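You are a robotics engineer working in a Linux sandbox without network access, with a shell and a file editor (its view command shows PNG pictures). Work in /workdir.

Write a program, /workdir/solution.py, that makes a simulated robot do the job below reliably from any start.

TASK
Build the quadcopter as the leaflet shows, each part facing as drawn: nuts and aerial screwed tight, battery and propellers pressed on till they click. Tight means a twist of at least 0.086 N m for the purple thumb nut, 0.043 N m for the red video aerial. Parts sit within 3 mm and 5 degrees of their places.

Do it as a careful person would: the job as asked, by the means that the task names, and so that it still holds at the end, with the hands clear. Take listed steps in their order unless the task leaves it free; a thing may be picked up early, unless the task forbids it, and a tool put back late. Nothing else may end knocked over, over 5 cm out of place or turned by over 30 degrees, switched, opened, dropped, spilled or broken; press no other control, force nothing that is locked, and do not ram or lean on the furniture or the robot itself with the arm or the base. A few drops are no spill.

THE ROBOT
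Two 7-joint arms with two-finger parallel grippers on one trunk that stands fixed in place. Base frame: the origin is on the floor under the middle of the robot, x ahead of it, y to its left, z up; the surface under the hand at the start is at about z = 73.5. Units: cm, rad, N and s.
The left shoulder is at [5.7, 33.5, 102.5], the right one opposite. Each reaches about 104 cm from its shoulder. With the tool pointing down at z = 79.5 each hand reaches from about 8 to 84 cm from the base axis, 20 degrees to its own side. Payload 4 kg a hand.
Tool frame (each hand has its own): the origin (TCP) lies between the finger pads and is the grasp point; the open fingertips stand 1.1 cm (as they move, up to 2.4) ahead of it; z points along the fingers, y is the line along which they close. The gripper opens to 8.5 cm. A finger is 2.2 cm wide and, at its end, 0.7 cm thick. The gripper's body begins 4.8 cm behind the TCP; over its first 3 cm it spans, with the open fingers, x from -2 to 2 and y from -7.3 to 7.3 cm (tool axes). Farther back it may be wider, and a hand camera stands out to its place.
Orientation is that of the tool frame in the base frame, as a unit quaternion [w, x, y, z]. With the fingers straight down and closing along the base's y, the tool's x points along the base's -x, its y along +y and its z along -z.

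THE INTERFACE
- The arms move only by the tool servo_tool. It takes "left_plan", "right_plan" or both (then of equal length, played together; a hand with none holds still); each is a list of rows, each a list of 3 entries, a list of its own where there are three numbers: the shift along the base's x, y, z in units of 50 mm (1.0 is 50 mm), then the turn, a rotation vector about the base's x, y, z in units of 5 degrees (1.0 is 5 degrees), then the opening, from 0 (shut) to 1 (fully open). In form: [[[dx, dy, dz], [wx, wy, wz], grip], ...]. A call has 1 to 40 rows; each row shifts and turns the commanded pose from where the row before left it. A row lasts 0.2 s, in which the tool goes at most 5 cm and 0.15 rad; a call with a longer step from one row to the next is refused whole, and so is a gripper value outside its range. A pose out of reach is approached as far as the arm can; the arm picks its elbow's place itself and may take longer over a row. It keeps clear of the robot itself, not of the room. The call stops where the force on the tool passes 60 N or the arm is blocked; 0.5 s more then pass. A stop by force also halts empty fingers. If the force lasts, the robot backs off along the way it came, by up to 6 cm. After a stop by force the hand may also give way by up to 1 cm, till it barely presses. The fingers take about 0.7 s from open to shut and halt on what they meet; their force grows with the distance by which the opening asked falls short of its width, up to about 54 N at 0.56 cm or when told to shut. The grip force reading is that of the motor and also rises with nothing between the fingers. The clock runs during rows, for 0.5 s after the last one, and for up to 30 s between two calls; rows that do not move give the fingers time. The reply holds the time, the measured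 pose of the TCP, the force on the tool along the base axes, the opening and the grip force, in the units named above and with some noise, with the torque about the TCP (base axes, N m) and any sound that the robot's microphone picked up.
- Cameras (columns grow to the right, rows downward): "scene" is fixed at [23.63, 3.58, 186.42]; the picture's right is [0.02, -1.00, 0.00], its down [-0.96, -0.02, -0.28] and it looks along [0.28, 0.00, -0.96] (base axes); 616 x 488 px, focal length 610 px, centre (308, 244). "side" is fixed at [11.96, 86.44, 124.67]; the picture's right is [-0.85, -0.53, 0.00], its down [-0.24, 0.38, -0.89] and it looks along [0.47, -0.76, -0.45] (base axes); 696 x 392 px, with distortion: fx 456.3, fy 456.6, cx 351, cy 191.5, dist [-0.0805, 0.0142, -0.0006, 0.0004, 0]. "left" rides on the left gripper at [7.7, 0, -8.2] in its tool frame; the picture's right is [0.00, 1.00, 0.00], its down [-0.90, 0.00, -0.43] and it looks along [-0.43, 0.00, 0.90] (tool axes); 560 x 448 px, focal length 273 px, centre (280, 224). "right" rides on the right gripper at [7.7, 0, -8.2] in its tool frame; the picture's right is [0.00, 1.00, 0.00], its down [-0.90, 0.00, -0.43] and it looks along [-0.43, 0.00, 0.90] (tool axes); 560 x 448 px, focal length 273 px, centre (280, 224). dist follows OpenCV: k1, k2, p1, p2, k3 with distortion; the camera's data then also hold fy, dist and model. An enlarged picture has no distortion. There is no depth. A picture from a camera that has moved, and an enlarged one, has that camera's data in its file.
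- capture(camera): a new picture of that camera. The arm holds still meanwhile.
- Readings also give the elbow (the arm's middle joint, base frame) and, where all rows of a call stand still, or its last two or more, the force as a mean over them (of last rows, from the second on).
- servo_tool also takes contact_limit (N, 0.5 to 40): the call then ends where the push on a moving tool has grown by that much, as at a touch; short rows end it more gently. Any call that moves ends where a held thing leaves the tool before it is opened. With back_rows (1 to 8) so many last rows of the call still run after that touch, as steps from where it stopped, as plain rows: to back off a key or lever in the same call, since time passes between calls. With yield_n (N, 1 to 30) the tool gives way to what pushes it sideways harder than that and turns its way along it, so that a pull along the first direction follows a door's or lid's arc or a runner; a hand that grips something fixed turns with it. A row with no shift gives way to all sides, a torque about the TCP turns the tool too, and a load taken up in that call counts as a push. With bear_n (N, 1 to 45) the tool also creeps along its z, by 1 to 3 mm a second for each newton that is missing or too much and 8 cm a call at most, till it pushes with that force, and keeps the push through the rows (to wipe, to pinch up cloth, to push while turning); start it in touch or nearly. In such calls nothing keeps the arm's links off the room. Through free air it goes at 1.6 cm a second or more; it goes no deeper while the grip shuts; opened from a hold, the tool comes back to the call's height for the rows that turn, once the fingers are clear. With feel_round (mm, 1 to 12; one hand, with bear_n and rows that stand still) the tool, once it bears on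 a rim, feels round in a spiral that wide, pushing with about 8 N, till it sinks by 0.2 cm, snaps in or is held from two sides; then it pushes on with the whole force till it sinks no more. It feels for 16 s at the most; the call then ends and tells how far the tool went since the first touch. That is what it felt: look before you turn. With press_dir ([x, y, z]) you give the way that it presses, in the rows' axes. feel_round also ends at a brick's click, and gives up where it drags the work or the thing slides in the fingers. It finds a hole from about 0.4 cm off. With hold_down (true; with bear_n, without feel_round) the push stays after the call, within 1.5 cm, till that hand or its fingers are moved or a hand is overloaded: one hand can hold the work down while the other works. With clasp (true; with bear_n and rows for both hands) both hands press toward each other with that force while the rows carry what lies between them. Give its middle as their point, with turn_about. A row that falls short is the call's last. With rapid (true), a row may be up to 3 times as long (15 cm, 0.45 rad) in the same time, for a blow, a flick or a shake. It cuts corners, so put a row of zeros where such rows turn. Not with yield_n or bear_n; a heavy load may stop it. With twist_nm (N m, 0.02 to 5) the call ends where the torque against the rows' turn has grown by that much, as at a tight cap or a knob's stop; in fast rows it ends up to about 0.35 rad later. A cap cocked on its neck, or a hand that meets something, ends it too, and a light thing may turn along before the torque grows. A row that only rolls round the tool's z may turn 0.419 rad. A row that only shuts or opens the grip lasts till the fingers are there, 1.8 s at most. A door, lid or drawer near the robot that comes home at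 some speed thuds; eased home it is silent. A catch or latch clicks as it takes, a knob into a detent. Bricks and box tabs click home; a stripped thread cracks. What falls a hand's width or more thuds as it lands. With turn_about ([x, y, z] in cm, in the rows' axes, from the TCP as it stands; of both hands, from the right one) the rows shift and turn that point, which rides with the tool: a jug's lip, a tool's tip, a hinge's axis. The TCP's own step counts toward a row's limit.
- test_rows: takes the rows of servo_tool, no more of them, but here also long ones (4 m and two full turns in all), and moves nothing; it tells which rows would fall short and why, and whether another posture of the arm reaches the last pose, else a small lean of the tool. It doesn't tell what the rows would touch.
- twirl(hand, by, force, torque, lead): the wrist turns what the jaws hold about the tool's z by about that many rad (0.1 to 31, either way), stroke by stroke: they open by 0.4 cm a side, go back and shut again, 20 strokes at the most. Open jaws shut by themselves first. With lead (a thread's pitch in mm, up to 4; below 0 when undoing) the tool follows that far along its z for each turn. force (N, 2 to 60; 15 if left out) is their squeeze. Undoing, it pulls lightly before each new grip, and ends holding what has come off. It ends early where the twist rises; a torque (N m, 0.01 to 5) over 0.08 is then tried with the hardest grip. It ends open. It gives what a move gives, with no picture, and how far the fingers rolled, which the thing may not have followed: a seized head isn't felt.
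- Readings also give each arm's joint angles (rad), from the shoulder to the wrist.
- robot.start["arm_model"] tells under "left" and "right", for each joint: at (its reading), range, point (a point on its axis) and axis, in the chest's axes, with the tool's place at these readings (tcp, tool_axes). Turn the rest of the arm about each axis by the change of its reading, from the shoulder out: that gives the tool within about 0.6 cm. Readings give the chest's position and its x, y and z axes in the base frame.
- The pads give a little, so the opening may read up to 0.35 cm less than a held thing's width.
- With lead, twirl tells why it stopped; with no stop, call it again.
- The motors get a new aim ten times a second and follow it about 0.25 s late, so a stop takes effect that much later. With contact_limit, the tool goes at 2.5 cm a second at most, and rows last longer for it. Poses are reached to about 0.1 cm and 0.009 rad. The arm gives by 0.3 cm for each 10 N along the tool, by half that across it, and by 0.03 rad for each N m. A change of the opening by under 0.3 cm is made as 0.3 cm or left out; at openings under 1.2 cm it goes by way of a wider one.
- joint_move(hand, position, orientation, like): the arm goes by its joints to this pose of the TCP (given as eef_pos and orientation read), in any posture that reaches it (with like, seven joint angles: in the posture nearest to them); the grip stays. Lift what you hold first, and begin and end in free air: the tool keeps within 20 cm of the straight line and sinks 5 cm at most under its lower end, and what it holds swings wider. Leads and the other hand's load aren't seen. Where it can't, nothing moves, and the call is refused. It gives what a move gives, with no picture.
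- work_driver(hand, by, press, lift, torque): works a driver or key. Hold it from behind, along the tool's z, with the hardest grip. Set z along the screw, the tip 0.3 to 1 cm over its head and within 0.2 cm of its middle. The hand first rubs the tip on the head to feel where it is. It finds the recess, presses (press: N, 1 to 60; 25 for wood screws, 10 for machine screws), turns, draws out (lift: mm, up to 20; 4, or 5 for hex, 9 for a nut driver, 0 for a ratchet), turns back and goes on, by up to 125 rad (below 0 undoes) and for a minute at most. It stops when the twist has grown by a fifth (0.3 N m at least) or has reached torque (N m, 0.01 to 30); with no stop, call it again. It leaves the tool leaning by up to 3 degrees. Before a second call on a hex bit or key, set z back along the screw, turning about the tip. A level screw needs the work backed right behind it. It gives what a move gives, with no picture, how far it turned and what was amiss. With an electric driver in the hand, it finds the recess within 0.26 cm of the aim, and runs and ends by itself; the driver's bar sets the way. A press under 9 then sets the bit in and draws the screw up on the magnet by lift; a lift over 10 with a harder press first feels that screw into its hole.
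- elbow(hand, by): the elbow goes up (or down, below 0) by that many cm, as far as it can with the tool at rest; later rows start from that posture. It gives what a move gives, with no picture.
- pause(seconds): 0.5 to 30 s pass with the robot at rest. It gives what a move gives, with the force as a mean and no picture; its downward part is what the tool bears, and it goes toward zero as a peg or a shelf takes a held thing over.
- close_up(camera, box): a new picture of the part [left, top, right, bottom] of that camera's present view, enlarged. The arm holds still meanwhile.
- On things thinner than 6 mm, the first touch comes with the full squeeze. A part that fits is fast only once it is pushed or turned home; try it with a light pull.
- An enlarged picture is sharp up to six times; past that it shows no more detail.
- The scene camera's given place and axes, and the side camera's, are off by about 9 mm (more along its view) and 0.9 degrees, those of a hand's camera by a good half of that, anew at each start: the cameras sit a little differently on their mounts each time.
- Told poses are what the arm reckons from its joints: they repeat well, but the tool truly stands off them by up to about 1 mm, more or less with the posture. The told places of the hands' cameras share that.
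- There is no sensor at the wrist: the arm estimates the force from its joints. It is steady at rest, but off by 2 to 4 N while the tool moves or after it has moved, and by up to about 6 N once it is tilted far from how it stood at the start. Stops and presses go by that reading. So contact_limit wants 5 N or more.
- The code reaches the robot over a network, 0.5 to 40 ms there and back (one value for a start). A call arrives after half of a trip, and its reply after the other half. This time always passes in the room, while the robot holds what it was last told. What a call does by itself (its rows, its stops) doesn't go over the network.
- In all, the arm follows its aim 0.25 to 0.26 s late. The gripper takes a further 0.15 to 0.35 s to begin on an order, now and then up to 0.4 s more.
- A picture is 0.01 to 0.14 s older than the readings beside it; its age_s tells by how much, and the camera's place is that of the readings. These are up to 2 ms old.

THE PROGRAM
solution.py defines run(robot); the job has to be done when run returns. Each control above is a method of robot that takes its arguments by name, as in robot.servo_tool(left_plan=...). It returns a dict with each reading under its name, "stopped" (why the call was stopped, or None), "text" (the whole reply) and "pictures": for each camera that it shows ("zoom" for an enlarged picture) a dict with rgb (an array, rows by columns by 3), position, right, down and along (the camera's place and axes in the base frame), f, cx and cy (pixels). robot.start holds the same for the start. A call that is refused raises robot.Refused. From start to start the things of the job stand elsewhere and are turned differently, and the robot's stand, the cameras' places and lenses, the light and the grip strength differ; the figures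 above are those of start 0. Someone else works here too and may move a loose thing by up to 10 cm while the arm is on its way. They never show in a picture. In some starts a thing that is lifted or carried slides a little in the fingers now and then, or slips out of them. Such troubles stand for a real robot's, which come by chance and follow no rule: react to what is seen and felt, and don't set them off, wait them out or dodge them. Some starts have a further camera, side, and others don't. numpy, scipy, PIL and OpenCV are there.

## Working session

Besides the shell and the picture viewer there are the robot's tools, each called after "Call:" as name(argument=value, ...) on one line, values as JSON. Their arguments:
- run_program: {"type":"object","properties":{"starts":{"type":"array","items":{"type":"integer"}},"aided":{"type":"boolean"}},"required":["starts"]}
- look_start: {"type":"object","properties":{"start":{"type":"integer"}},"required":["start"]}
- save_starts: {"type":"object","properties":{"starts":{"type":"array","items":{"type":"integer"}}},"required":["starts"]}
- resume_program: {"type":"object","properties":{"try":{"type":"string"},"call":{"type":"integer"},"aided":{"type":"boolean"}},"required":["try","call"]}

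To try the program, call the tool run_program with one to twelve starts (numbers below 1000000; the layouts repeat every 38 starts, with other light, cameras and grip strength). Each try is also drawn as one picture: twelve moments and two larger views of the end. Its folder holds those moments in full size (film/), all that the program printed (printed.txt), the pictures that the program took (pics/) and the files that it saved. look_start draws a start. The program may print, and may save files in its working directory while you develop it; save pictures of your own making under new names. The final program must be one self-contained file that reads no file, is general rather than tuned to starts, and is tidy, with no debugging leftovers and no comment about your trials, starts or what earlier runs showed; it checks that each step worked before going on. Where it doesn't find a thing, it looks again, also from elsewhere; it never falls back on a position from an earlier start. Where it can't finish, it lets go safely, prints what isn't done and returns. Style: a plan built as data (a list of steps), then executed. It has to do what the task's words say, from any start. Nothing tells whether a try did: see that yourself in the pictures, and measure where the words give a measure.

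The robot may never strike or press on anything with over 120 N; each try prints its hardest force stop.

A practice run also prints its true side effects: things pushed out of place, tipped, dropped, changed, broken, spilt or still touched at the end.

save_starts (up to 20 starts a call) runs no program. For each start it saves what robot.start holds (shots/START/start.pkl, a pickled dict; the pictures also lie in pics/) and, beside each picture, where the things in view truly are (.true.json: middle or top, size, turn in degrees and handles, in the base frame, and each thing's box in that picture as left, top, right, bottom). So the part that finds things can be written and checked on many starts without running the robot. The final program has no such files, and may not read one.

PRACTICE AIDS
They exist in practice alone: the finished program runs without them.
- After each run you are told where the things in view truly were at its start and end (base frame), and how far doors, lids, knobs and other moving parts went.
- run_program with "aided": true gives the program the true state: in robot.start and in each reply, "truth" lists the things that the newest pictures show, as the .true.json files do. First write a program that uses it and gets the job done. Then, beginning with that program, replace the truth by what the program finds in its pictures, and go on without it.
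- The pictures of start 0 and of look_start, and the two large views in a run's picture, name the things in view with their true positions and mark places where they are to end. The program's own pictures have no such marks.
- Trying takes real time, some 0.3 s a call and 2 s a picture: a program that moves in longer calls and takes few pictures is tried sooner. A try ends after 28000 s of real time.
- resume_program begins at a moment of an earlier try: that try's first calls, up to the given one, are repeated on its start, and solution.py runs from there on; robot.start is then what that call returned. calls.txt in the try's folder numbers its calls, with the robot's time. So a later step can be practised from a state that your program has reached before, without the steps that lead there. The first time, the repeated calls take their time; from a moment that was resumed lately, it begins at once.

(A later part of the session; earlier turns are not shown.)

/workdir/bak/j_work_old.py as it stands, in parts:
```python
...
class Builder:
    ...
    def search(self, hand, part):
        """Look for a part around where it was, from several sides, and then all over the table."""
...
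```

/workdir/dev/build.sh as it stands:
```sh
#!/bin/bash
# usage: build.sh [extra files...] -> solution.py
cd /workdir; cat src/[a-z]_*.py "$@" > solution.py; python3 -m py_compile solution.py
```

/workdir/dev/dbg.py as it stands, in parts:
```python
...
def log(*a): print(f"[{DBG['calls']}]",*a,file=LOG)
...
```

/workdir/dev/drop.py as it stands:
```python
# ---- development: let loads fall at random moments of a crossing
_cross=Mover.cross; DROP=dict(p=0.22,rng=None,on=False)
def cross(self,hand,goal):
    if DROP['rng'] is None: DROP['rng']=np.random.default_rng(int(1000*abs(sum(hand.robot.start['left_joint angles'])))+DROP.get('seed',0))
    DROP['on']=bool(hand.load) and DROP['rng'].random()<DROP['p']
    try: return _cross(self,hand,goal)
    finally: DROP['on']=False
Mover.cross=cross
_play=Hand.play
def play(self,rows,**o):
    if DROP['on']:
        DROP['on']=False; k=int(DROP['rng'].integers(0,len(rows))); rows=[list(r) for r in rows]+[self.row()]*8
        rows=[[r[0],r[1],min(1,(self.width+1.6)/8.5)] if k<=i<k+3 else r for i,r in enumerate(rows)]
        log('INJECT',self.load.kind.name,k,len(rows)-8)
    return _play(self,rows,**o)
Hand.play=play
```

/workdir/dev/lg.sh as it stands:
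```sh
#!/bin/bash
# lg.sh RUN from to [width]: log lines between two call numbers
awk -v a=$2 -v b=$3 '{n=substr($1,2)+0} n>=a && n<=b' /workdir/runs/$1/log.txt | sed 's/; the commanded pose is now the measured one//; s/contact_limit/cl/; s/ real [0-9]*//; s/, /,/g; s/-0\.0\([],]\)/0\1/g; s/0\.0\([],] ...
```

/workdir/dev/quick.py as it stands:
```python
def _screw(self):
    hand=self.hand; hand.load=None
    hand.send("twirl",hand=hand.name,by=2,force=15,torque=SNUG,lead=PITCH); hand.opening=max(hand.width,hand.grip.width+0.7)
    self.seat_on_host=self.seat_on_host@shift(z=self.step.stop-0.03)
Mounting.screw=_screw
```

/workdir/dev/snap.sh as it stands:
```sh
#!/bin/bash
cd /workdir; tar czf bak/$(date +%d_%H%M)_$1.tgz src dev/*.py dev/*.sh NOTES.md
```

```bash
cd /workdir && cat src/e_stray.py; sed -n 1,30p runs/035_start39/printed.txt; for d in runs/035_*; do echo $d $(grep -c . $d/calls.txt) $(tail -1 $d/calls.txt) $(grep "< tighten" $d/log.txt | awk '{printf "%s ",$NF}'); done
```

```text
# ----------------------------------------------------------------------------
# Seeking a part that has fallen, and may lie any way up, on or against others.
# ----------------------------------------------------------------------------

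SIGHTS = unit(np.array([heading(137.508 * k) * np.sqrt(1 - z * z) + z * UP
                        for k, z in enumerate(np.linspace(-1, 1, 160))]))
LOOSE = (1, 1, 1, 12, 12, 12)
NUT_TURNED_OVER = shift(z=1.79) @ turn("x", 180)
PLAIN_CONTRAST = 4.0


class Silhouettes:
    """For each of the sights: points of a shape (from its middle) that show, their tones and their area."""

    def __init__(self, shape, count=120):
        across = np.linspace(-shape.radius, shape.radius, 50)
        grid = np.stack(np.meshgrid(across, across), -1).reshape(-1, 2)
        sides = []
        for sight in SIGHTS:
            rays = unit(grid @ np.linalg.svd(sight[None])[2][1:] - 300 * sight)
            reach, paint, _ = shape.cast(shape.middle + 300 * sight, rays)
            hits = np.flatnonzero(~np.isin(paint, (MAT, STEEL, UNSURE)))
            picks = hits[np.linspace(0, len(hits) - 1, count).astype(int)]
            sides.append((300 * sight + rays[picks] * reach[picks, None], TONE_OF_PAINT[paint[picks]],
                          len(hits) * (across[1] - across[0]) ** 2))
        self.points, self.tones, self.areas = map(np.array, zip(*sides))


class Clues:
    """What a view shows that neither the mat nor the things of the scene account for."""

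    def __init__(self, view, scene, table):
        self.view, self.tones = view, tones_of(view)
        self.scale = view.f / np.linalg.norm(view.on_level(view.size / 2, TABLE) - view.eye)
        hulls = np.zeros((len(TONES) + 1, *self.tones.shape), np.uint8)
        for shape, T in scene:
            corners = view.project(apply(T, shape.points))
            for span, paint in zip(shape.corners, shape.paints):
                hulls[-1 if shape.radius > 20 else TONE_OF_PAINT[paint]] |= filled(self.tones.shape, corners[span])
        hulls[-1] |= inland(table, view.on_level(pixels_of(view), TABLE)) < 0.3
        hulls = np.array([cv2.dilate(hull, np.ones((int(0.5 * self.scale) + 3,) * 2)) for hull in hulls])
        explained = (hulls.transpose(1, 2, 0) * SPEAKS_FOR[self.tones]).max(-1)
        explained[hulls.any(0) & (self.tones == TONES.index("black"))] = 1
        self.novelty = (1 - explained) * (self.tones > 0)

    def seeds(self, tones, generator, count):
        """Places where a thing of these tones may lie."""
        weights = np.isin(self.tones, tones) * TELLING[self.tones] * self.novelty
        drawn = generator.random(weights.shape) < weights * count / max(weights.sum(), 40 * self.scale ** 2)
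        pixels = np.argwhere(drawn)[:, ::-1]
        return self.view.on_level(pixels, TABLE + generator.uniform(0, 7, (len(pixels), 1)))

    def gains(self, blur):
        """For each second pixel and each tone: how far it speaks for a stray thing of that tone."""
        tones, novelty = self.tones[::2, ::2], self.novelty[::2, ::2, None]
        gains = (0.2 + 1.1 * novelty) * SPEAKS_FOR[tones, :-1] - 0.15 * (1 + novelty)
        gains[tones == 0] = -1
        return cv2.GaussianBlur(gains, (0, 0), blur * self.scale / 2)


def support(maps, silhouettes, turns, middles):
    """For poses given by their turns and middles: the area of the silhouette that the views bear out."""
    total, seen = np.zeros(len(turns)), np.full(len(turns), 0.7)
    for view, gains in maps:
        shown = np.flatnonzero(view.inside(view.project(middles)))
        sights = (np.einsum("mji,mj->mi", turns[shown], view.eye - middles[shown]) @ SIGHTS.T).argmax(1)
        pixels = view.project(silhouettes.points[sights] @ turns[shown].transpose(0, 2, 1) + middles[shown, None])
        inside = view.inside(pixels)
        columns, rows = np.rint(pixels * inside[..., None] / 2 - 0.01).astype(int).transpose(2, 0, 1)
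        total[shown] += (gains[rows, columns, silhouettes.tones[sights]] * inside).mean(1) * silhouettes.areas[sights]
        seen[shown] += inside.mean(1)
    return total / seen


def rummage(views, kind, scene, table):
    """Likely poses of a stray part, the best first: many random ones are improved, and the worse ones dropped."""
    generator, shape, silhouettes = np.random.default_rng(len(scene)), kind.shape, kind.silhouettes
    clues = [Clues(view, [*scene, (view.fingers, view.tool)], table) for view in views]
    seeds = np.concatenate([clue.seeds(silhouettes.tones, generator, 6000 / len(clues)) for clue in clues])
    if len(seeds) < 10:
        return []
    seeds = generator.choice(seeds, 5000)
    turns = Rotation.random(len(seeds), generator)
    middles = seeds - turns.apply(generator.choice(silhouettes.points.reshape(-1, 3), len(seeds)))
    for blur, rounds in ((0.6, 3), (0.5, 5), (0.4, 8), (0.3, 12), (0.2, 18), (0.12, 25)):
        maps = [(clue.view, clue.gains(blur * min(1, shape.radius / 3))) for clue in clues]
        scores = support(maps, silhouettes, turns.as_matrix(), middles)
        for _ in range(rounds):
            jitter = generator.normal(0, blur, (len(turns), 6)) * generator.uniform(0.2, 1, (len(turns), 1))
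            new_turns, new_middles = Rotation.from_rotvec(0.7 * jitter[:, 3:]) * turns, middles + jitter[:, :3]
            lowest = (new_turns.as_matrix()[:, 2] @ (shape.points - shape.middle).T).min(1)
            new_middles[:, 2] = np.maximum(new_middles[:, 2], TABLE - 0.1 - lowest)
            new_scores = support(maps, silhouettes, new_turns.as_matrix(), new_middles)
            better = new_scores > scores
            turns[better], middles[better], scores[better] = new_turns[better], new_middles[better], new_scores[better]
        best = np.argsort(-scores)[:len(scores) // 2]
        turns, middles, scores = turns[best], middles[best], scores[best]
    poses = []
    for rotation, middle in zip(turns.as_matrix(), middles[scores > 0.1 * silhouettes.areas.mean()]):
        T = pose(rotation, middle) @ shift(*-shape.middle)
        if all(min(apart(shape, T @ turn("z", spin), other) for spin in kind.spins) > 0.35 * shape.radius for other in poses):
            poses.append(T)
    return poses[:6]


def pin_down(views, kind, guesses, scene):
    """The pose that suits close views from all round, or None; the first guess is also tried turned over."""
    shape, outcomes = kind.shape, [(0.0, None)]
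    flips = [about(kind.cloud.mean(0), turn(axis, angle)) for axis, angle in (("z", 0), ("x", 180), ("y", 180), ("z", 180))]
    for guess in [guesses[0] @ flip for flip in flips] + guesses[1:]:
        found = fit(views, shape, guess, scene, LOOSE, 0.8)
        alike = np.mean([likeness(view, shape, found.pose, scene) for view in views])
        outcomes.append((found.score * alike * (1 - tilt_of(found.pose) / 5000), found.pose))
    merit, T = max(outcomes, key=lambda outcome: outcome[0])
    if merit < 0.35:
        return None
    upright_on_table = tilt_of(T) < 4 and abs(T[2, 3] - TABLE) < 0.25
    return flat(*T[:2, 3], yaw_of(T), TABLE) if upright_on_table else T


def right_way_up(views, T):
    """A nut's pose or the one turned over, whichever has the rim of the countersunk hole at its foot."""
    rim = np.array([[radius * heading(angle) for angle in range(0, 360, 15)] for radius in (0.29, 0.4)])

    def contrast(T):
        sides = [view.colours(view.project(apply(T, rim)), 1) for view in views if unit(view.eye - T[:3, 3]) @ T[:3, 2] < -0.25]
        return np.median([np.linalg.norm(inner - outer, axis=1) for inner, outer in sides]) if sides else PLAIN_CONTRAST
    return max(T, T @ NUT_TURNED_OVER, key=contrast)


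The quadcopter is built.
runs/035_start39 676 676 1804.1 s servo_tool 0.153 0.133 0.193 0.14 0.063 0.25
runs/035_start42 490 490 1529.3 s servo_tool 0.217 0.26 0.257 0.273 0.13
runs/035_start44 888 888 2369.8 s servo_tool 0.32 0.313 0.27 0.29
runs/035_start46 520 520 1564.3 s servo_tool 0.133 0.19 0.197 0.277 0.303
runs/035_start48 669 669 1845.1 s servo_tool 0.313 0.28 0.337 0.29 0.25
runs/035_start53 700 700 1872.6 s servo_tool 0.247 0.187 0.187 0.27 0.263
runs/035_start55 808 808 2029.7 s servo_tool 0.257 0.273 0.317 0.3 0.323
runs/035_start58 675 675 1863.6 s servo_tool 0.257 0.033 0.133 0.0 0.223 0.24 0.307
runs/035_start62 660 660 1813.8 s servo_tool 0.24 0.21 0.26 0.283 0.097 0.207
runs/035_start63 677 677 1857.3 s servo_tool 0.35 0.273 0.26 0.317 0.327
runs/035_start64 659 659 1738.7 s servo_tool 0.32 0.307 0.197 0.26 0.22
runs/035_start65 1006 1006 2481.1 s servo_tool 0.197 0.257 0.24 0.19 0.09 0.177
```

```bash
cd /workdir && cat > dev/tw.py <<'E'
import re,sys,glob
for d in sys.argv[1:]:
    out=[];cur=None;T=None
    for l in open(d+'/log.txt'):
        if '> mount' in l and ('nut' in l or 'aerial' in l): cur=[l.split('mount ')[1].split(' real')[0].replace('front ','f').replace('rear ','r')[:7]]; out.append(cur)
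        elif '> mount' in l: cur=None
        if cur is None: continue
        if ' twirl ' in l:
            m=re.search(r'(?:rolled|turned)[^\d-]*(-?[\d.]+)',l); cur.append(f"tw{m.group(1) if m else '?'}{'!' if 'stopped' in l or 'twist' in l else ''}")
        if '< seated' in l: cur.append('z'+l.split('[')[2].split(']')[0].split(', ')[2])
        if '> tighten' in l: T=[]
        m=re.search(r' T(-?[\d.]+)',l)
        if m and T is not None: T.append(m.group(1))
        if '< tighten' in l: cur.append('T('+' '.join(T)+')'); T=None
    print(d)
    for c in out: print('  ',*c)
E
grep -h " twirl " runs/035_start58/log.txt | sed -n '3,4p' | cut -c1-420; python dev/tw.py runs/035_start{58,39,46,53} | sed 's/0\././g'
```

```text
[314] r twirl {'hand': 'right','by': 13,'force': 15,'torque': 0.05,'lead': 0.7} t714 p[44.55,-11.36,81.18] e[0.0,0.0,0.0] w2.24 F[1.1,0.9,2.2] fingers rolled: 11.554 strokes: 6 stopped: the twist at the wrist rose to the torque asked for
[342] l twirl {'hand': 'left','by': 13,'force': 15,'torque': 0.05,'lead': 0.7} t816 p[44.92,-4.22,81.34] e[0.0,0.0,0.0] w2.29 F[0.5,0.0,-0.5] fingers rolled: 13.003 strokes: 6
runs/035_start58
   fleft n tw13.003 z.24 tw13.003 z.11 tw11.554! z-.03 T(.06 .1 .09 .21 .26 .3 .12) z-.0
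   fright  tw13.003 z.23 tw13.003 z.08 tw11.03! z.01 T(-.2 -.29 -.27 .0 -.15 -.1 .02 -.03 .11 -.01) tw.035! z.01 T(-.03 .2 .08 .11 .15 .14 .02 -.01 -.09 -.08) z-.03
   rleft n tw13.003 z.23 tw13.003 z.1 tw11.205! z-.02 T(-.07 -.28 -.1 -.03 -.06 -.06 .06 -.1 .0 -.13) tw.017! z-.05 T(-.32 .18 .11 .15 .31 .21 .1 -.09 -.19 -.21) z-.05
   rright  tw13.003 z.25 tw13.003 z.1 tw11.641! z-.08 T(-.3 -.01 .04 -.12 .07 .18 .3 .19 .23 .03) z-.07
   aerial
   aerial tw13.003 z.11 tw5.463! z.04 T(.17 .23 .2 .19 .18 .19 .37 .36 .33) z.07
runs/035_start39
   fleft n tw13.003 z.25 tw13.003 z.08 tw11.537! z-.03 T(-.11 -.08 -.09 .03 .13 .12 .15 .15 .16 -.01) z-.07
   fright  tw13.003 z.22 tw13.003 z.1 tw11.362! z-.01 T(-.12 -.1 -.18 -.34 -.05 -.02 .02 .16 .22 .01) z-.07
   rleft n tw13.003 z.26 tw13.003 z.11 tw11.38! z-.02 T(.07 -.15 -.06 -.05 -.04 .08 .08 .15 .35 .07) z-.01
   rright  tw13.003 z.23 tw13.003 z.1 tw11.03! z-.03 T(.02 .17 .09 .16 -.11 -.05 -.17 .12 .14 -.26) z-.01
   aerial tw13.003 z.03 tw5.288! z-.04 T(.0 -.13 -.15 .01 -.09 -.09 .08 .07 .04 -.05) tw.017! z-.04 T(-.05 -.01 .3 .22 .18 .06 .21 .29 .25 .1) z-.04
runs/035_start46
   fleft n tw13.003 z.26 tw13.003 z.08 tw11.188! z-.04 T(.0 -.22 -.09 .13 .08 .19 .03 .02 .29 .17) z-.07
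   fright  tw13.003 z.24 tw13.003 z.1 tw11.205! z-.03 T(.07 .0 .0 -.11 .16 .19 .16 .22 .14 .04) z-.03
   rleft n tw13.003 z.25 tw13.003 z.11 tw11.205! z-.02 T(-.1 -.2 .03 .08 .22 .17 .11 .27 .21 -.02) z-.04
   rright  tw13.003 z.27 tw13.003 z.13 tw11.188! z-.02 T(-.1 -.04 .24 .2 .29 .34 .16) z.02
   aerial tw13.003 z.03 tw5.236! z-.01 T(.2 .17 .14 .13 .14 .16 .39 .36 .27) z.0
runs/035_start53
   fleft n tw13.003 z.26 tw13.003 z.15 tw1.996! z.02 T(-.13 -.14 .05 .03 .12 .13 .12 .26 .36 .12) z-.03
   fright  tw13.003 z.26 tw13.003 z.12 tw11.17! z.02 T(.01 -.1 -.15 -.01 .09 .15 .16 .16 .24 -.02) z-.02
   rleft n tw13.003 z.24 tw13.003 z.13 tw11.205! z-.05 T(-.06 -.1 .06 .04 .12 .18 .17 .14 .25 -.03) z-.04
   rright  tw13.003 z.22 tw13.003 z.1 tw11.205! z-.03 T(-.11 -.07 .21 .28 .07 .15 .25 .33 .23 -.08) z-.07
   aerial tw13.003 z.07 tw5.288! z.02 T(.08 .15 .13 .13 .22 .28 .29 .23) z.09
```

```bash
cd /workdir && n=$(grep -m1 "> mount front left nut" runs/035_start53/log.txt | sed 's/^\[\([0-9]*\).*/\1/'); dev/lg.sh 035_start53 $((n+8)) $((n+40)) 260 | grep -E "twirl|seated|lower|measure thumb|drone" | sed "s/'hand.*'lead': 0.7}//" | head -24; python dev/tw.py runs/035_start* | grep -v runs | awk '{s=0; for(i=1;i<=NF;i++) if($i ~ /^tw/){x=$i; sub(/tw/,"",x); sub(/!/,"",x); s+=x}; if (s>0) printf "%.1f ", s}'
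```

```text
[337]   fit#337 measure_drone drone score 0.88 n809 d[0,-0.05,0] rot[0,0,0]
[339]   fit#339 measure_drone drone score 0.90 n800 d[-0.03,0.02,0] rot[0,0,0]
[339] > lower right 
[341] < lower 0.451
[342] r twirl { t643 p[56.24,-29.04,81.45] e[0,0,0] w2.28 F[-1.0,-0.9,0] fingers rolled: 13.003 strokes: 5
[343]   fit#343 measure_drone drone score 0.92 n444 d[0.1,-0.11,0] rot[0,0,-2.0]
[343]   fit#343 measure thumb nut score 0.75 n230 d[-0.01,0.02,0.26] rot[0.1,0.5,0]
[343] < seated front left nut [-0.01,0.02,0.26] tilt 0.5 yaw -0.0
[345] r twirl { t705 p[56.16,-29.01,81.06] e[0,0,0] w2.28 F[-1.2,-0.8,-1.7] fingers rolled: 13.003 strokes: 6
[346]   fit#346 measure_drone drone score 0.89 n647 d[-0.01,0.03,0] rot[0,0,-0.2]
[346]   fit#346 measure thumb nut score 0.77 n206 d[-0.01,0.01,0.15] rot[-0.3,-0.2,-0.1]
[346] < seated front left nut [-0.01,0.01,0.15] tilt 0.4 yaw -0.1
[348] r twirl { t766 p[56.08,-28.82,81.12] e[0,0,0] w2.25 F[-0.9,-0.4,-0.4] fingers rolled: 10.996 strokes: 6 stopped: the twist at the wrist rose to the torque asked for
[349]   fit#349 measure_drone drone score 0.83 n710 d[-0.04,0.09,0] rot[0,0,-1.5]
[349]   fit#349 measure thumb nut score 0.74 n225 d[-0.01,0.02,0.02] rot[-0.2,-0.2,0]
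[349] < seated front left nut [-0.01,0.02,0.02] tilt 0.3 yaw 0.0
[364]   fit#364 measure_drone drone score 0.77 n864 d[0.03,-0.02,0] rot[0,0,-0.7]
[364]   fit#364 measure thumb nut score 0.79 n228 d[-0.02,0.03,-0.03] rot[-0.1,0.2,-0.1]
[364] < seated front left nut [-0.02,0.03,-0.03] tilt 0.2 yaw -0.1
37.5 37.4 37.4 37.0 18.3 37.1 37.2 37.2 37.2 18.3 37.6 37.6 36.9 37.5 37.2 37.2 37.2 37.2 18.2 37.1 36.9 37.3 37.2 18.5 37.0 37.2 37.2 37.2 18.3 37.4 37.4 37.4 36.9 18.6 37.6 37.1 37.2 37.6 18.5 37.2 37.0 37.0 37.4 18.6 37.1 37.0 37.0 37.5 18.5 37.7 37.6 37.0 37.4 18.4 37.0 37.7 37.2 37.2 18.3 
```

```bash
cd /workdir && dev/build.sh dev/dbg.py dev/quick.py dev/drop.py && python -c "import ast;ast.parse(open('solution.py').read())" && python -m pyflakes solution.py 2>/dev/null | head; dev/snap.sh ctx7b
```

```text
(no output)
```

Call:
run_program(starts=[80,79,86,91,93,95,96,82,103,77,84,98], aided=true)

```text
start 80: the program ran to its end; ended at 1446 s after 773 calls; force stops 0; side effects: none; picture: runs/037_start80/film.png
truly, at the start (base frame, cm): drone bottom plate middle [51.0, -0.6, 76.2], turned -94.0 degrees; blue motor driver board middle [37.7, -2.3, 74.1], turned 116.0 degrees; purple flight controller middle [68.4, 6.2, 74.1], turned -75.0 degrees; small drone camera middle [35.3, -11.7, 74.8], turned -87.0 degrees; drone top plate middle [43.6, 42.6, 74.1], turned 3.0 degrees; red motor arm middle [33.9, 12.1, 76.0], turned -71.0 degrees; red motor arm middle [52.8, 28.2, 76.0], turned 86.0 degrees; white motor arm middle [44.0, 17.6, 76.0], turned 118.0 degrees; white motor arm middle [32.0, 40.7, 76.0], turned -103.0 degrees; purple thumb nut middle [57.2, 44.4, 74.4], turned -94.0 degrees; purple thumb nut middle [56.8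, 37.5, 74.4], turned -55.0 degrees; purple thumb nut middle [62.2, 38.1, 74.4], turned -31.0 degrees; purple thumb nut middle [60.7, 32.7, 74.4], turned -128.0 degrees; red video aerial middle [59.7, 15.6, 74.3], turned 112.0 degrees; grey flight battery middle [47.7, -13.7, 75.0], turned 49.0 degrees; yellow propeller middle [40.9, -25.5, 74.6], turned 88.0 degrees
truly, at the end (base frame, cm): drone bottom plate middle [51.1, -0.1, 76.2], turned -96.0 degrees; blue motor driver board middle [52.1, -0.2, 75.0], turned -96.0 degrees; purple flight controller middle [51.3, -0.1, 76.0], turned -96.0 degrees; small drone camera middle [44.3, 0.6, 75.7], turned -96.0 degrees; drone top plate middle [51.1, -0.1, 78.1], turned -96.0 degrees; red motor arm middle [44.4, -5.9, 76.0], turned -139.0 degrees; red motor arm middle [45.5, 6.8, 76.0], turned 131.0 degrees; white motor arm middle [56.9, -7.2, 76.0], turned -53.0 degrees; white motor arm middle [58.2, 5.7, 76.0], turned 41.0 degrees; purple thumb nut middle [47.6, -3.1, 79.0], turned 160.0 degrees; purple thumb nut middle [54.3, -3.8, 79.0], turned -179.0 degrees; purple thumb nut middle [55.0, 2.9, 79.0], turned -149.0 degrees; purple thumb nut middle [48.3, 3.6, 79.0], turned 120.0 degrees; red video aerial middle [57.7, -0.8, 81.7], turned -28.0 degrees; grey flight battery middle [51.3, -0.1, 79.3], turned -96.0 degrees; yellow propeller middle [59.6, -8.6, 78.8], turned 66.0 degrees
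The quadcopter is built.

start 79: the program ran to its end; ended at 2698 s after 1368 calls; force stops 0; side effects: none; picture: runs/037_start79/film.png
truly, at the start (base frame, cm): drone bottom plate middle [59.1, -7.6, 76.2], turned 92.0 degrees; blue motor driver board middle [72.6, -10.0, 74.1], turned 1.0 degrees; purple flight controller middle [47.3, 6.1, 74.1], turned -69.0 degrees; small drone camera middle [62.2, 15.0, 74.8], turned -176.0 degrees; drone top plate middle [55.3, 42.6, 74.1], turned -81.0 degrees; red motor arm middle [41.3, 18.2, 76.0], turned -5.0 degrees; red motor arm middle [61.4, 23.8, 76.0], turned 75.0 degrees; white motor arm middle [51.3, 15.9, 76.0], turned 94.0 degrees; white motor arm middle [68.2, 11.3, 76.0], turned 74.0 degrees; purple thumb nut middle [45.4, 33.0, 74.4], turned -74.0 degrees; purple thumb nut middle [43.7, 12.5, 74.4], turned 119.0 degrees; purple thumb nut middle [82.1, 19.2, 74.4], turned 68.0 degrees; purple thumb nut middle [75.0, 30.2, 74.4], turned -165.0 degrees; red video aerial middle [75.1, 37.3, 74.3], turned 143.0 degrees; grey flight battery middle [43.6, -11.3, 75.0], turned 83.0 degrees; yellow propeller middle [46.3, -27.4, 74.6], turned -69.0 degrees
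truly, at the end (base frame, cm): drone bottom plate middle [52.7, -5.9, 76.2], turned 89.0 degrees; blue motor driver board middle [51.7, -5.9, 75.0], turned 89.0 degrees; purple flight controller middle [52.6, -5.9, 76.0], turned 89.0 degrees; small drone camera middle [59.6, -6.0, 75.7], turned 89.0 degrees; drone top plate middle [52.7, -5.9, 78.1], turned 89.0 degrees; red motor arm middle [58.8, -12.4, 76.0], turned -47.0 degrees; red motor arm middle [58.9, 0.5, 76.0], turned 46.0 degrees; white motor arm middle [46.2, 0.5, 76.0], turned 136.0 degrees; white motor arm middle [46.1, -12.2, 76.0], turned -134.0 degrees; purple thumb nut middle [49.1, -9.2, 79.0], turned 48.0 degrees; purple thumb nut middle [56.0, -2.5, 79.0], turned -29.0 degrees; purple thumb nut middle [49.2, -2.4, 79.0], turned -36.0 degrees; purple thumb nut middle [55.9, -9.3, 79.0], turned 126.0 degrees; red video aerial middle [46.2, -5.7, 81.7], turned 78.0 degrees; grey flight battery middle [52.6, -5.9, 79.3], turned 89.0 degrees; yellow propeller middle [62.2, -16.1, 78.8], turned -46.0 degrees
Not done: mounting the rear left propeller, mounting the rear right propeller

start 86: the program ran to its end; ended at 883 s after 447 calls; force stops 0; side effects: none; picture: runs/037_start86/film.png
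truly, at the start (base frame, cm): drone bottom plate middle [55.3, 5.1, 76.2], turned 179.0 degrees; blue motor driver board middle [43.1, -0.7, 74.1], turned -16.0 degrees; purple flight controller middle [35.7, 2.3, 74.1], turned 160.0 degrees; small drone camera middle [40.8, -7.5, 74.8], turned -157.0 degrees; drone top plate middle [46.7, 40.9, 74.1], turned -93.0 degrees; red motor arm middle [41.1, 17.0, 76.0], turned -149.0 degrees; red motor arm middle [60.1, 42.1, 76.0], turned -110.0 degrees; white motor arm middle [69.2, 6.6, 76.0], turned -72.0 degrees; white motor arm middle [58.1, 28.9, 76.0], turned -128.0 degrees; purple thumb nut middle [68.2, 47.3, 74.4], turned -126.0 degrees; purple thumb nut middle [60.0, 17.4, 74.4], turned 116.0 degrees; purple thumb nut middle [44.1, 56.6, 74.4], turned 87.0 degrees; purple thumb nut middle [80.9, 34.6, 74.4], turned -107.0 degrees; red video aerial middle [35.5, 38.0, 74.3], turned 3.0 degrees; grey flight battery middle [72.4, -7.7, 75.0], turned -162.0 degrees; yellow propeller middle [42.8, -23.9, 74.6], turned -90.0 degrees
truly, at the end (base frame, cm): drone bottom plate middle [55.3, 5.1, 76.2], turned 179.0 degrees; blue motor driver board middle [55.3, 4.1, 75.0], turned 180.0 degrees; purple flight controller middle [55.3, 4.9, 76.0], turned 179.0 degrees; small drone camera middle [56.7, 8.8, 76.0], turned 88.0 degrees; drone top plate middle [46.7, 40.9, 74.1], turned -93.0 degrees; red motor arm middle [41.1, 17.0, 76.0], turned -149.0 degrees; red motor arm middle [60.1, 42.1, 76.0], turned -110.0 degrees; white motor arm middle [69.2, 6.6, 76.0], turned -72.0 degrees; white motor arm middle [58.1, 28.9, 76.0], turned -128.0 degrees; purple thumb nut middle [68.2, 47.3, 74.4], turned -126.0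 degrees; purple thumb nut middle [60.0, 17.4, 74.4], turned 116.0 degrees; purple thumb nut middle [44.1, 56.6, 74.4], turned 87.0 degrees; purple thumb nut middle [80.9, 34.6, 74.4], turned -107.0 degrees; red video aerial middle [35.5, 38.0, 74.3], turned 3.0 degrees; grey flight battery middle [72.4, -7.7, 75.0], turned -162.0 degrees; yellow propeller middle [42.8, -23.9, 74.6], turned -90.0 degrees
Not done: mounting the camera, mounting the front left arm, mounting the front right arm, mounting the rear left arm, mounting the rear right arm, mounting the top plate, mounting the front left nut, mounting the front right nut, mounting the rear left nut, mounting the rear right nut, mounting the aerial, mounting the battery, mounting the front left propeller, mounting the front right propeller, mounting the rear left propeller, mounting the rear right propeller

start 91: the program ran to its end; ended at 793 s after 409 calls; force stops 0; side effects: none; picture: runs/037_start91/film.png
truly, at the start (base frame, cm): drone bottom plate middle [69.1, 9.1, 76.2], turned -96.0 degrees; blue motor driver board middle [55.6, 8.6, 74.1], turned 149.0 degrees; purple flight controller middle [45.2, 2.9, 74.1], turned 91.0 degrees; small drone camera middle [65.3, -13.2, 74.8], turned 94.0 degrees; drone top plate middle [52.6, 41.1, 74.1], turned 153.0 degrees; red motor arm middle [60.4, 26.7, 76.0], turned -25.0 degrees; red motor arm middle [75.0, 51.6, 76.0], turned 34.0 degrees; white motor arm middle [55.2, -6.5, 76.0], turned -15.0 degrees; white motor arm middle [79.9, 35.0, 76.0], turned -161.0 degrees; purple thumb nut middle [47.7, 13.9, 74.4], turned -55.0 degrees; purple thumb nut middle [55.6, 1.0, 74.4], turned 144.0 degrees; purple thumb nut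 middle [62.4, 19.8, 74.4], turned -146.0 degrees; purple thumb nut middle [69.2, 18.6, 74.4], turned 48.0 degrees; red video aerial middle [86.9, 30.6, 74.3], turned 0.0 degrees; grey flight battery middle [76.5, -6.2, 75.0], turned 115.0 degrees; yellow propeller middle [53.0, -27.1, 74.6], turned -135.0 degrees
truly, at the end (base frame, cm): drone bottom plate middle [59.8, -26.0, 76.2], turned -96.0 degrees; blue motor driver board middle [61.1, -23.5, 75.4], turned -130.0 degrees; purple flight controller middle [45.2, 2.9, 74.1], turned 91.0 degrees; small drone camera middle [65.3, -13.2, 74.8], turned 94.0 degrees; drone top plate middle [52.6, 41.1, 74.1], turned 153.0 degrees; red motor arm middle [60.4, 26.7, 76.0], turned -25.0 degrees; red motor arm middle [75.0, 51.6, 76.0], turned 34.0 degrees; white motor arm middle [55.2, -6.5, 76.0], turned -15.0 degrees; white motor arm middle [79.9, 35.0, 76.0], turned -161.0 degrees; purple thumb nut middle [47.7, 13.9, 74.4], turned -55.0 degrees; purple thumb nut middle [55.6, 1.0, 74.4], turned 144.0 degrees; purple thumb nut middle [62.4, 19.8, 74.4], turned -146.0 degrees; purple thumb nut middle [69.2, 18.6, 74.4], turned 48.0 degrees; red video aerial middle [86.9, 30.6, 74.3], turned 0.0 degrees; grey flight battery middle [76.5, -6.2, 75.0], turned 115.0 degrees; yellow propeller middle [65.5, 33.5, 74.6], turned -135.0 degrees
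Not done: mounting the driver board, mounting the flight controller, mounting the camera, mounting the front left arm, mounting the front right arm, mounting the rear left arm, mounting the rear right arm, mounting the top plate, mounting the front left nut, mounting the front right nut, mounting the rear left nut, mounting the rear right nut, mounting the aerial, mounting the battery, mounting the front left propeller, mounting the front right propeller, mounting the rear left propeller, mounting the rear right propeller

start 93: the program ran to its end; ended at 1745 s after 886 calls; force stops 0; side effects: none; picture: runs/037_start93/film.png
truly, at the start (base frame, cm): drone bottom plate middle [70.0, -2.8, 76.2], turned 178.0 degrees; blue motor driver board middle [42.4, 0.5, 74.1], turned 62.0 degrees; purple flight controller middle [51.0, 1.2, 74.1], turned -120.0 degrees; small drone camera middle [40.3, 28.2, 74.8], turned 161.0 degrees; drone top plate middle [48.1, 41.6, 74.1], turned 81.0 degrees; red motor arm middle [48.3, 28.5, 76.0], turned 116.0 degrees; red motor arm middle [58.9, 24.9, 76.0], turned 87.0 degrees; white motor arm middle [50.7, 9.3, 76.0], turned 172.0 degrees; white motor arm middle [82.2, 30.3, 76.0], turned 124.0 degrees; purple thumb nut middle [67.1, 17.9, 74.4], turned -20.0 degrees; purple thumb nut middle [69.2, 36.1, 74.4], turned -62.0 degrees; purple thumb nut middle [70.0, 12.0, 74.4], turned 134.0 degrees; purple thumb nut middle [80.2, 7.8, 74.4], turned 42.0 degrees; red video aerial middle [59.6, 41.5, 74.3], turned -164.0 degrees; grey flight battery middle [78.5, -26.8, 75.0], turned 169.0 degrees; yellow propeller middle [45.7, -21.7, 74.6], turned -62.0 degrees
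truly, at the end (base frame, cm): drone bottom plate middle [51.8, -3.7, 76.2], turned 176.0 degrees; blue motor driver board middle [51.7, -4.6, 75.0], turned 176.0 degrees; purple flight controller middle [51.8, -3.8, 76.0], turned 176.0 degrees; small drone camera middle [52.3, 3.2, 75.7], turned 176.0 degrees; drone top plate middle [51.8, -3.7, 78.1], turned 176.0 degrees; red motor arm middle [45.8, 2.9, 76.0], turned 133.0 degrees; red motor arm middle [58.6, 2.2, 76.0], turned 42.0 degrees; white motor arm middle [45.0, -9.8, 76.0], turned -138.0 degrees; white motor arm middle [57.8, -10.6, 76.0], turned -48.0 degrees; purple thumb nut middle [55.4, -0.7, 79.0], turned -170.0 degrees; purple thumb nut middle [48.6, -0.2, 79.0], turned -163.0 degrees; purple thumb nut middle [48.2, -7.0, 79.0], turned 21.0 degrees; purple thumb nut middle [55.0, -7.4, 79.0], turned -36.0 degrees; red video aerial middle [53.1, -4.8, 78.8], turned -156.0 degrees; grey flight battery middle [78.5, -26.8, 75.0], turned 169.0 degrees; yellow propeller middle [51.1, -23.7, 74.6], turned -62.0 degrees
Not done: mounting the aerial, mounting the battery, mounting the front left propeller, mounting the front right propeller, mounting the rear left propeller, mounting the rear right propeller

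start 95: the program ran to its end; ended at 2066 s after 1026 calls; force stops 0; side effects: none; picture: runs/037_start95/film.png
truly, at the start (base frame, cm): drone bottom plate middle [69.4, 5.0, 76.2], turned -90.0 degrees; blue motor driver board middle [70.1, -14.8, 74.1], turned 37.0 degrees; purple flight controller middle [55.0, 2.6, 74.1], turned -76.0 degrees; small drone camera middle [69.6, -7.4, 74.8], turned 10.0 degrees; drone top plate middle [71.1, 51.5, 74.1], turned -21.0 degrees; red motor arm middle [61.7, 30.1, 76.0], turned -91.0 degrees; red motor arm middle [84.2, 19.9, 76.0], turned -164.0 degrees; white motor arm middle [55.2, 44.0, 76.0], turned 23.0 degrees; white motor arm middle [68.5, 18.1, 76.0], turned -142.0 degrees; purple thumb nut middle [56.5, 56.0, 74.4], turned 38.0 degrees; purple thumb nut middle [57.2, 26.3, 74.4], turned 63.0 degrees; purple thumb nut middle [76.5, 39.8, 74.4], turned -52.0 degrees; purple thumb nut middle [83.7, 42.5, 74.4], turned 150.0 degrees; red video aerial middle [67.8, 30.8, 74.3], turned -135.0 degrees; grey flight battery middle [53.0, -5.7, 75.0], turned -123.0 degrees; yellow propeller middle [56.6, -17.4, 74.6], turned -65.0 degrees
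truly, at the end (base frame, cm): 
Not done: mounting the rear right nut, mounting the aerial, mounting the battery, mounting the front left propeller, mounting the front right propeller, mounting the rear left propeller, mounting the rear right propeller

start 96: the program ran to its end; ended at 1616 s after 870 calls; force stops 0; side effects: none; picture: runs/037_start96/film.png
truly, at the start (base frame, cm): drone bottom plate middle [44.3, -5.0, 76.2], turned -90.0 degrees; blue motor driver board middle [46.2, 4.7, 74.1], turned 98.0 degrees; purple flight controller middle [25.9, -8.0, 74.1], turned -54.0 degrees; small drone camera middle [32.1, 2.1, 74.8], turned -17.0 degrees; drone top plate middle [29.7, 35.4, 74.1], turned -11.0 degrees; red motor arm middle [31.9, 11.5, 76.0], turned 86.0 degrees; red motor arm middle [61.9, -6.7, 76.0], turned -118.0 degrees; white motor arm middle [54.3, 10.4, 76.0], turned 79.0 degrees; white motor arm middle [75.4, 28.8, 76.0], turned -25.0 degrees; purple thumb nut middle [43.7, 35.9, 74.4], turned 12.0 degrees; purple thumb nut middle [38.8, 7.5, 74.4], turned -40.0 degrees; purple thumb nut middle [25.7, 20.6, 74.4], turned -50.0 degrees; purple thumb nut middle [61.0, 36.7, 74.4], turned 63.0 degrees; red video aerial middle [38.4, 16.0, 74.3], turned 157.0 degrees; grey flight battery middle [65.5, -32.5, 75.0], turned -26.0 degrees; yellow propeller middle [33.1, -20.2, 74.6], turned -147.0 degrees
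truly, at the end (base frame, cm): drone bottom plate middle [47.6, -8.0, 76.2], turned -89.0 degrees; blue motor driver board middle [48.5, -8.0, 75.0], turned -89.0 degrees; purple flight controller middle [47.7, -8.0, 76.0], turned -89.0 degrees; small drone camera middle [40.7, -8.1, 75.7], turned -89.0 degrees; drone top plate middle [47.6, -8.0, 78.1], turned -89.0 degrees; red motor arm middle [41.2, -1.7, 76.0], turned 137.0 degrees; red motor arm middle [41.5, -14.5, 76.0], turned -132.0 degrees; white motor arm middle [54.2, -14.3, 76.0], turned -45.0 degrees; white motor arm middle [54.1, -1.6, 76.0], turned 44.0 degrees; purple thumb nut middle [44.3, -4.6, 79.0], turned -95.0 degrees; purple thumb nut middle [51.1, -11.3, 79.0], turned -177.0 degrees; purple thumb nut middle [44.4, -11.4, 79.0], turned -168.0 degrees; purple thumb nut middle [51.1, -4.5, 79.0], turned -69.0 degrees; red video aerial middle [54.1, -7.9, 81.7], turned 120.0 degrees; grey flight battery middle [47.7, -8.0, 79.3], turned -89.0 degrees; yellow propeller middle [55.1, -17.2, 78.8], turned -164.0 degrees
The quadcopter is built.

start 82: the program ran to its end; ended at 2195 s after 1097 calls; force stops 0; side effects: none; picture: runs/037_start82/film.png
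truly, at the start (base frame, cm): drone bottom plate middle [59.1, 11.1, 76.2], turned -87.0 degrees; blue motor driver board middle [40.4, 13.7, 74.1], turned -75.0 degrees; purple flight controller middle [49.7, -1.3, 74.1], turned -135.0 degrees; small drone camera middle [39.5, 5.7, 74.8], turned 31.0 degrees; drone top plate middle [53.1, 54.3, 74.1], turned -84.0 degrees; red motor arm middle [36.3, 27.1, 76.0], turned -87.0 degrees; red motor arm middle [42.5, 31.8, 76.0], turned -76.0 degrees; white motor arm middle [57.4, 31.2, 76.0], turned 148.0 degrees; white motor arm middle [57.3, 23.0, 76.0], turned -2.0 degrees; purple thumb nut middle [41.3, 40.6, 74.4], turned 7.0 degrees; purple thumb nut middle [81.1, 41.6, 74.4], turned -90.0 degrees; purple thumb nut middle [78.2, 36.4, 74.4], turned -4.0 degrees; purple thumb nut middle [75.5, 39.8, 74.4], turned 0.0 degrees; red video aerial middle [80.1, 32.4, 74.3], turned 46.0 degrees; grey flight battery middle [68.8, -15.2, 75.0], turned -55.0 degrees; yellow propeller middle [38.6, -15.4, 74.6], turned -155.0 degrees
truly, at the end (base frame, cm): drone bottom plate middle [49.8, 0.0, 76.2], turned -114.0 degrees; blue motor driver board middle [50.7, -0.4, 75.0], turned -114.0 degrees; purple flight controller middle [49.9, -0.1, 76.0], turned -114.0 degrees; small drone camera middle [43.6, 2.9, 75.9], turned -114.0 degrees; drone top plate middle [49.8, 0.0, 78.1], turned -114.0 degrees; red motor arm middle [41.5, -3.5, 76.0], turned -157.0 degrees; red motor arm middle [46.7, 8.3, 76.0], turned 111.0 degrees; white motor arm middle [58.4, 3.2, 76.0], turned 21.0 degrees; white motor arm middle [53.2, -8.5, 76.0], turned -68.0 degrees; purple thumb nut middle [45.5, -1.8, 79.0], turned -97.0 degrees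; purple thumb nut middle [54.4, 1.6, 79.0], turned 133.0 degrees; purple thumb nut middle [51.7, -4.6, 79.0], turned -111.0 degrees; purple thumb nut middle [48.2, 4.4, 79.0], turned -104.0 degrees; red video aerial middle [55.8, -2.7, 81.7], turned 27.0 degrees; grey flight battery middle [50.0, -0.1, 79.3], turned -114.0 degrees; yellow propeller middle [53.0, -11.5, 78.8], turned 171.0 degrees
The quadcopter is built.

start 103: the program ran to its end; ended at 1485 s after 713 calls; force stops 0; side effects: none; picture: runs/037_start103/film.png
truly, at the start (base frame, cm): drone bottom plate middle [58.7, 7.3, 76.2], turned 150.0 degrees; blue motor driver board middle [45.5, 15.5, 74.1], turned 8.0 degrees; purple flight controller middle [59.8, -10.0, 74.1], turned 169.0 degrees; small drone camera middle [33.6, -0.9, 74.8], turned -37.0 degrees; drone top plate middle [49.3, 42.6, 74.1], turned -78.0 degrees; red motor arm middle [33.7, 26.6, 76.0], turned -97.0 degrees; red motor arm middle [42.3, 1.6, 76.0], turned 79.0 degrees; white motor arm middle [50.4, 25.4, 76.0], turned -100.0 degrees; white motor arm middle [78.8, 29.7, 76.0], turned -9.0 degrees; purple thumb nut middle [33.2, 46.6, 74.4], turned -132.0 degrees; purple thumb nut middle [63.4, 21.5, 74.4], turned 160.0 degrees; purple thumb nut middle [36.9, 6.2, 74.4], turned -58.0 degrees; purple thumb nut middle [29.6, 18.3, 74.4], turned -136.0 degrees; red video aerial middle [54.0, 49.7, 74.3], turned 77.0 degrees; grey flight battery middle [63.9, -23.9, 75.0], turned -79.0 degrees; yellow propeller middle [36.8, -15.8, 74.6], turned -179.0 degrees
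truly, at the end (base frame, cm): drone bottom plate middle [44.2, -14.0, 76.2], turned 105.0 degrees; blue motor driver board middle [43.3, -14.3, 75.0], turned 105.0 degrees; purple flight controller middle [44.1, -14.1, 76.0], turned 105.0 degrees; small drone camera middle [50.8, -12.2, 75.7], turned 105.0 degrees; drone top plate middle [49.3, 42.6, 74.1], turned -78.0 degrees; red motor arm middle [61.0, -3.6, 74.8], turned -163.0 degrees; red motor arm middle [48.5, -6.2, 76.0], turned 61.0 degrees; white motor arm middle [50.4, 25.4, 76.0], turned -100.0 degrees; white motor arm middle [78.8, 29.7, 76.0], turned -9.0 degrees; purple thumb nut middle [33.2, 46.6, 74.4], turned -132.0 degrees; purple thumb nut middle [63.4, 21.5, 74.4], turned 160.0 degrees; purple thumb nut middle [36.9, 6.2, 74.4], turned -58.0 degrees; purple thumb nut middle [29.6, 18.3, 74.4], turned -136.0 degrees; red video aerial middle [54.0, 49.7, 74.3], turned 77.0 degrees; grey flight battery middle [63.9, -23.9, 75.0], turned -79.0 degrees; yellow propeller middle [47.6, -32.5, 74.6], turned 177.0 degrees
Not done: mounting the front right arm, mounting the rear left arm, mounting the rear right arm, mounting the top plate, mounting the front left nut, mounting the front right nut, mounting the rear left nut, mounting the rear right nut, mounting the aerial, mounting the battery, mounting the front left propeller, mounting the front right propeller, mounting the rear left propeller, mounting the rear right propeller

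start 77: the program ran to its end; ended at 3218 s after 1594 calls; force stops 0; side effects: none; picture: runs/037_start77/film.png
truly, at the start (base frame, cm): drone bottom plate middle [56.3, -1.7, 76.2], turned 3.0 degrees; blue motor driver board middle [56.0, 15.3, 74.1], turned -79.0 degrees; purple flight controller middle [76.0, 9.5, 74.1], turned -152.0 degrees; small drone camera middle [46.7, -1.1, 74.8], turned 156.0 degrees; drone top plate middle [50.1, 48.9, 74.1], turned 22.0 degrees; red motor arm middle [40.8, 20.7, 76.0], turned -52.0 degrees; red motor arm middle [51.6, 26.9, 76.0], turned 86.0 degrees; white motor arm middle [70.0, 3.1, 76.0], turned 180.0 degrees; white motor arm middle [61.4, 29.3, 76.0], turned -63.0 degrees; purple thumb nut middle [71.2, 40.3, 74.4], turned -115.0 degrees; purple thumb nut middle [71.2, 15.7, 74.4], turned -130.0 degrees; purple thumb nut middle [39.3, 40.7, 74.4], turned -10.0 degrees; purple thumb nut middle [44.1, 35.8, 74.4], turned 18.0 degrees; red video aerial middle [79.2, -3.9, 74.3], turned -8.0 degrees; grey flight battery middle [76.5, -15.1, 75.0], turned 38.0 degrees; yellow propeller middle [45.9, -19.0, 74.6], turned -66.0 degrees
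truly, at the end (base frame, cm): drone bottom plate middle [54.3, -3.4, 76.2], turned 21.0 degrees; blue motor driver board middle [54.0, -2.5, 75.0], turned 21.0 degrees; purple flight controller middle [54.2, -3.3, 76.0], turned 21.0 degrees; small drone camera middle [56.7, -9.8, 75.7], turned 21.0 degrees; drone top plate middle [54.3, -3.4, 78.1], turned 21.0 degrees; red motor arm middle [50.5, -11.5, 76.0], turned -115.0 degrees; red motor arm middle [62.5, -6.9, 76.0], turned -22.0 degrees; white motor arm middle [45.9, 0.3, 76.0], turned 158.0 degrees; white motor arm middle [57.9, 5.0, 76.0], turned 65.0 degrees; purple thumb nut middle [52.3, -7.6, 79.0], turned 128.0 degrees; purple thumb nut middle [49.9, -1.3, 79.0], turned 110.0 degrees; purple thumb nut middle [56.2, 1.1, 79.0], turned -144.0 degrees; purple thumb nut middle [58.6, -5.2, 79.0], turned -166.0 degrees; red video aerial middle [52.0, 2.7, 81.7], turned -105.0 degrees; grey flight battery middle [54.2, -3.3, 79.3], turned 21.0 degrees; yellow propeller middle [50.6, -14.5, 78.8], turned 5.0 degrees
The quadcopter is built.

start 84: the program ran to its end; ended at 1373 s after 776 calls; force stops 0; side effects: none; picture: runs/037_start84/film.png
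truly, at the start (base frame, cm): drone bottom plate middle [55.9, 1.7, 76.2], turned 1.0 degrees; blue motor driver board middle [40.6, 4.4, 74.1], turned 106.0 degrees; purple flight controller middle [36.9, -3.5, 74.1], turned -131.0 degrees; small drone camera middle [67.9, -3.8, 74.8], turned 40.0 degrees; drone top plate middle [46.1, 48.4, 74.1], turned -143.0 degrees; red motor arm middle [35.1, 19.6, 76.0], turned -86.0 degrees; red motor arm middle [51.9, 22.2, 76.0], turned 88.0 degrees; white motor arm middle [42.8, 24.2, 76.0], turned 94.0 degrees; white motor arm middle [59.9, 33.5, 76.0], turned 4.0 degrees; purple thumb nut middle [69.2, 15.3, 74.4], turned -72.0 degrees; purple thumb nut middle [54.4, 14.4, 74.4], turned 73.0 degrees; purple thumb nut middle [62.3, 12.6, 74.4], turned 112.0 degrees; purple thumb nut middle [47.5, 29.0, 74.4], turned 37.0 degrees; red video aerial middle [59.4, 19.4, 74.3], turned 128.0 degrees; grey flight battery middle [73.6, -29.7, 75.0], turned -26.0 degrees; yellow propeller middle [35.5, -21.2, 74.6], turned 122.0 degrees
truly, at the end (base frame, cm): drone bottom plate middle [52.4, -2.2, 76.2], turned -14.0 degrees; blue motor driver board middle [52.6, -1.2, 75.0], turned -14.0 degrees; purple flight controller middle [52.4, -2.1, 76.0], turned -14.0 degrees; small drone camera middle [50.7, -8.9, 75.7], turned -14.0 degrees; drone top plate middle [52.4, -2.2, 78.1], turned -14.0 degrees; red motor arm middle [57.0, -9.8, 76.0], turned -59.0 degrees; red motor arm middle [44.7, -6.7, 76.0], turned -148.0 degrees; white motor arm middle [47.7, 5.7, 76.0], turned 123.0 degrees; white motor arm middle [60.1, 2.6, 76.0], turned 32.0 degrees; purple thumb nut middle [56.5, 0.4, 79.0], turned 136.0 degrees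; purple thumb nut middle [50.0, 2.1, 79.0], turned -92.0 degrees; purple thumb nut middle [54.9, -6.2, 79.0], turned 1.0 degrees; purple thumb nut middle [48.3, -4.5, 79.0], turned -81.0 degrees; red video aerial middle [54.0, 4.2, 81.7], turned -76.0 degrees; grey flight battery middle [52.4, -2.0, 79.3], turned -14.0 degrees; yellow propeller middle [41.7, -7.0, 78.8], turned 91.0 degrees
The quadcopter is built.

start 98: the program ran to its end; ended at 1037 s after 529 calls; force stops 0; side effects: none; picture: runs/037_start98/film.png
truly, at the start (base frame, cm): drone bottom plate middle [67.9, -15.4, 76.2], turned 10.0 degrees; blue motor driver board middle [51.5, 5.3, 74.1], turned 80.0 degrees; purple flight controller middle [55.7, -26.0, 74.1], turned -7.0 degrees; small drone camera middle [80.4, -1.7, 74.8], turned -83.0 degrees; drone top plate middle [92.6, 20.7, 74.1], turned 115.0 degrees; red motor arm middle [48.3, 12.7, 76.0], turned -23.0 degrees; red motor arm middle [61.6, 16.7, 76.0], turned 85.0 degrees; white motor arm middle [63.7, 3.7, 76.0], turned -1.0 degrees; white motor arm middle [70.6, 14.9, 76.0], turned 89.0 degrees; purple thumb nut middle [55.2, -8.9, 74.4], turned 125.0 degrees; purple thumb nut middle [56.4, 16.1, 74.4], turned 163.0 degrees; purple thumb nut middle [73.0, 4.3, 74.4], turned 68.0 degrees; purple thumb nut middle [55.0, -13.5, 74.4], turned 122.0 degrees; red video aerial middle [82.6, -13.8, 74.3], turned 4.0 degrees; grey flight battery middle [70.3, -36.9, 75.0], turned 118.0 degrees; yellow propeller middle [44.8, -26.1, 74.6], turned -93.0 degrees
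truly, at the end (base frame, cm): drone bottom plate middle [60.2, -26.2, 76.2], turned 25.0 degrees; blue motor driver board middle [59.8, -25.3, 75.0], turned 25.0 degrees; purple flight controller middle [60.2, -26.0, 76.0], turned 26.0 degrees; small drone camera middle [62.5, -29.1, 76.3], turned 21.0 degrees; drone top plate middle [92.6, 20.7, 74.1], turned 115.0 degrees; red motor arm middle [48.3, 12.7, 76.0], turned -23.0 degrees; red motor arm middle [61.6, 16.7, 76.0], turned 85.0 degrees; white motor arm middle [63.7, 3.7, 76.0], turned -1.0 degrees; white motor arm middle [70.6, 14.9, 76.0], turned 89.0 degrees; purple thumb nut middle [55.2, -8.9, 74.4], turned 125.0 degrees; purple thumb nut middle [56.4, 16.1, 74.4], turned 163.0 degrees; purple thumb nut middle [73.0, 4.3, 74.4], turned 68.0 degrees; purple thumb nut middle [55.0, -13.5, 74.4], turned 122.0 degrees; red video aerial middle [82.6, -13.8, 74.3], turned 4.0 degrees; grey flight battery middle [70.3, -36.9, 75.0], turned 118.0 degrees; yellow propeller middle [64.6, -54.4, 74.6], turned -90.0 degrees
Not done: mounting the camera, mounting the front left arm, mounting the front right arm, mounting the rear left arm, mounting the rear right arm, mounting the top plate, mounting the front left nut, mounting the front right nut, mounting the rear left nut, mounting the rear right nut, mounting the aerial, mounting the battery, mounting the front left propeller, mounting the front right propeller, mounting the rear left propeller, mounting the rear right propeller
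```

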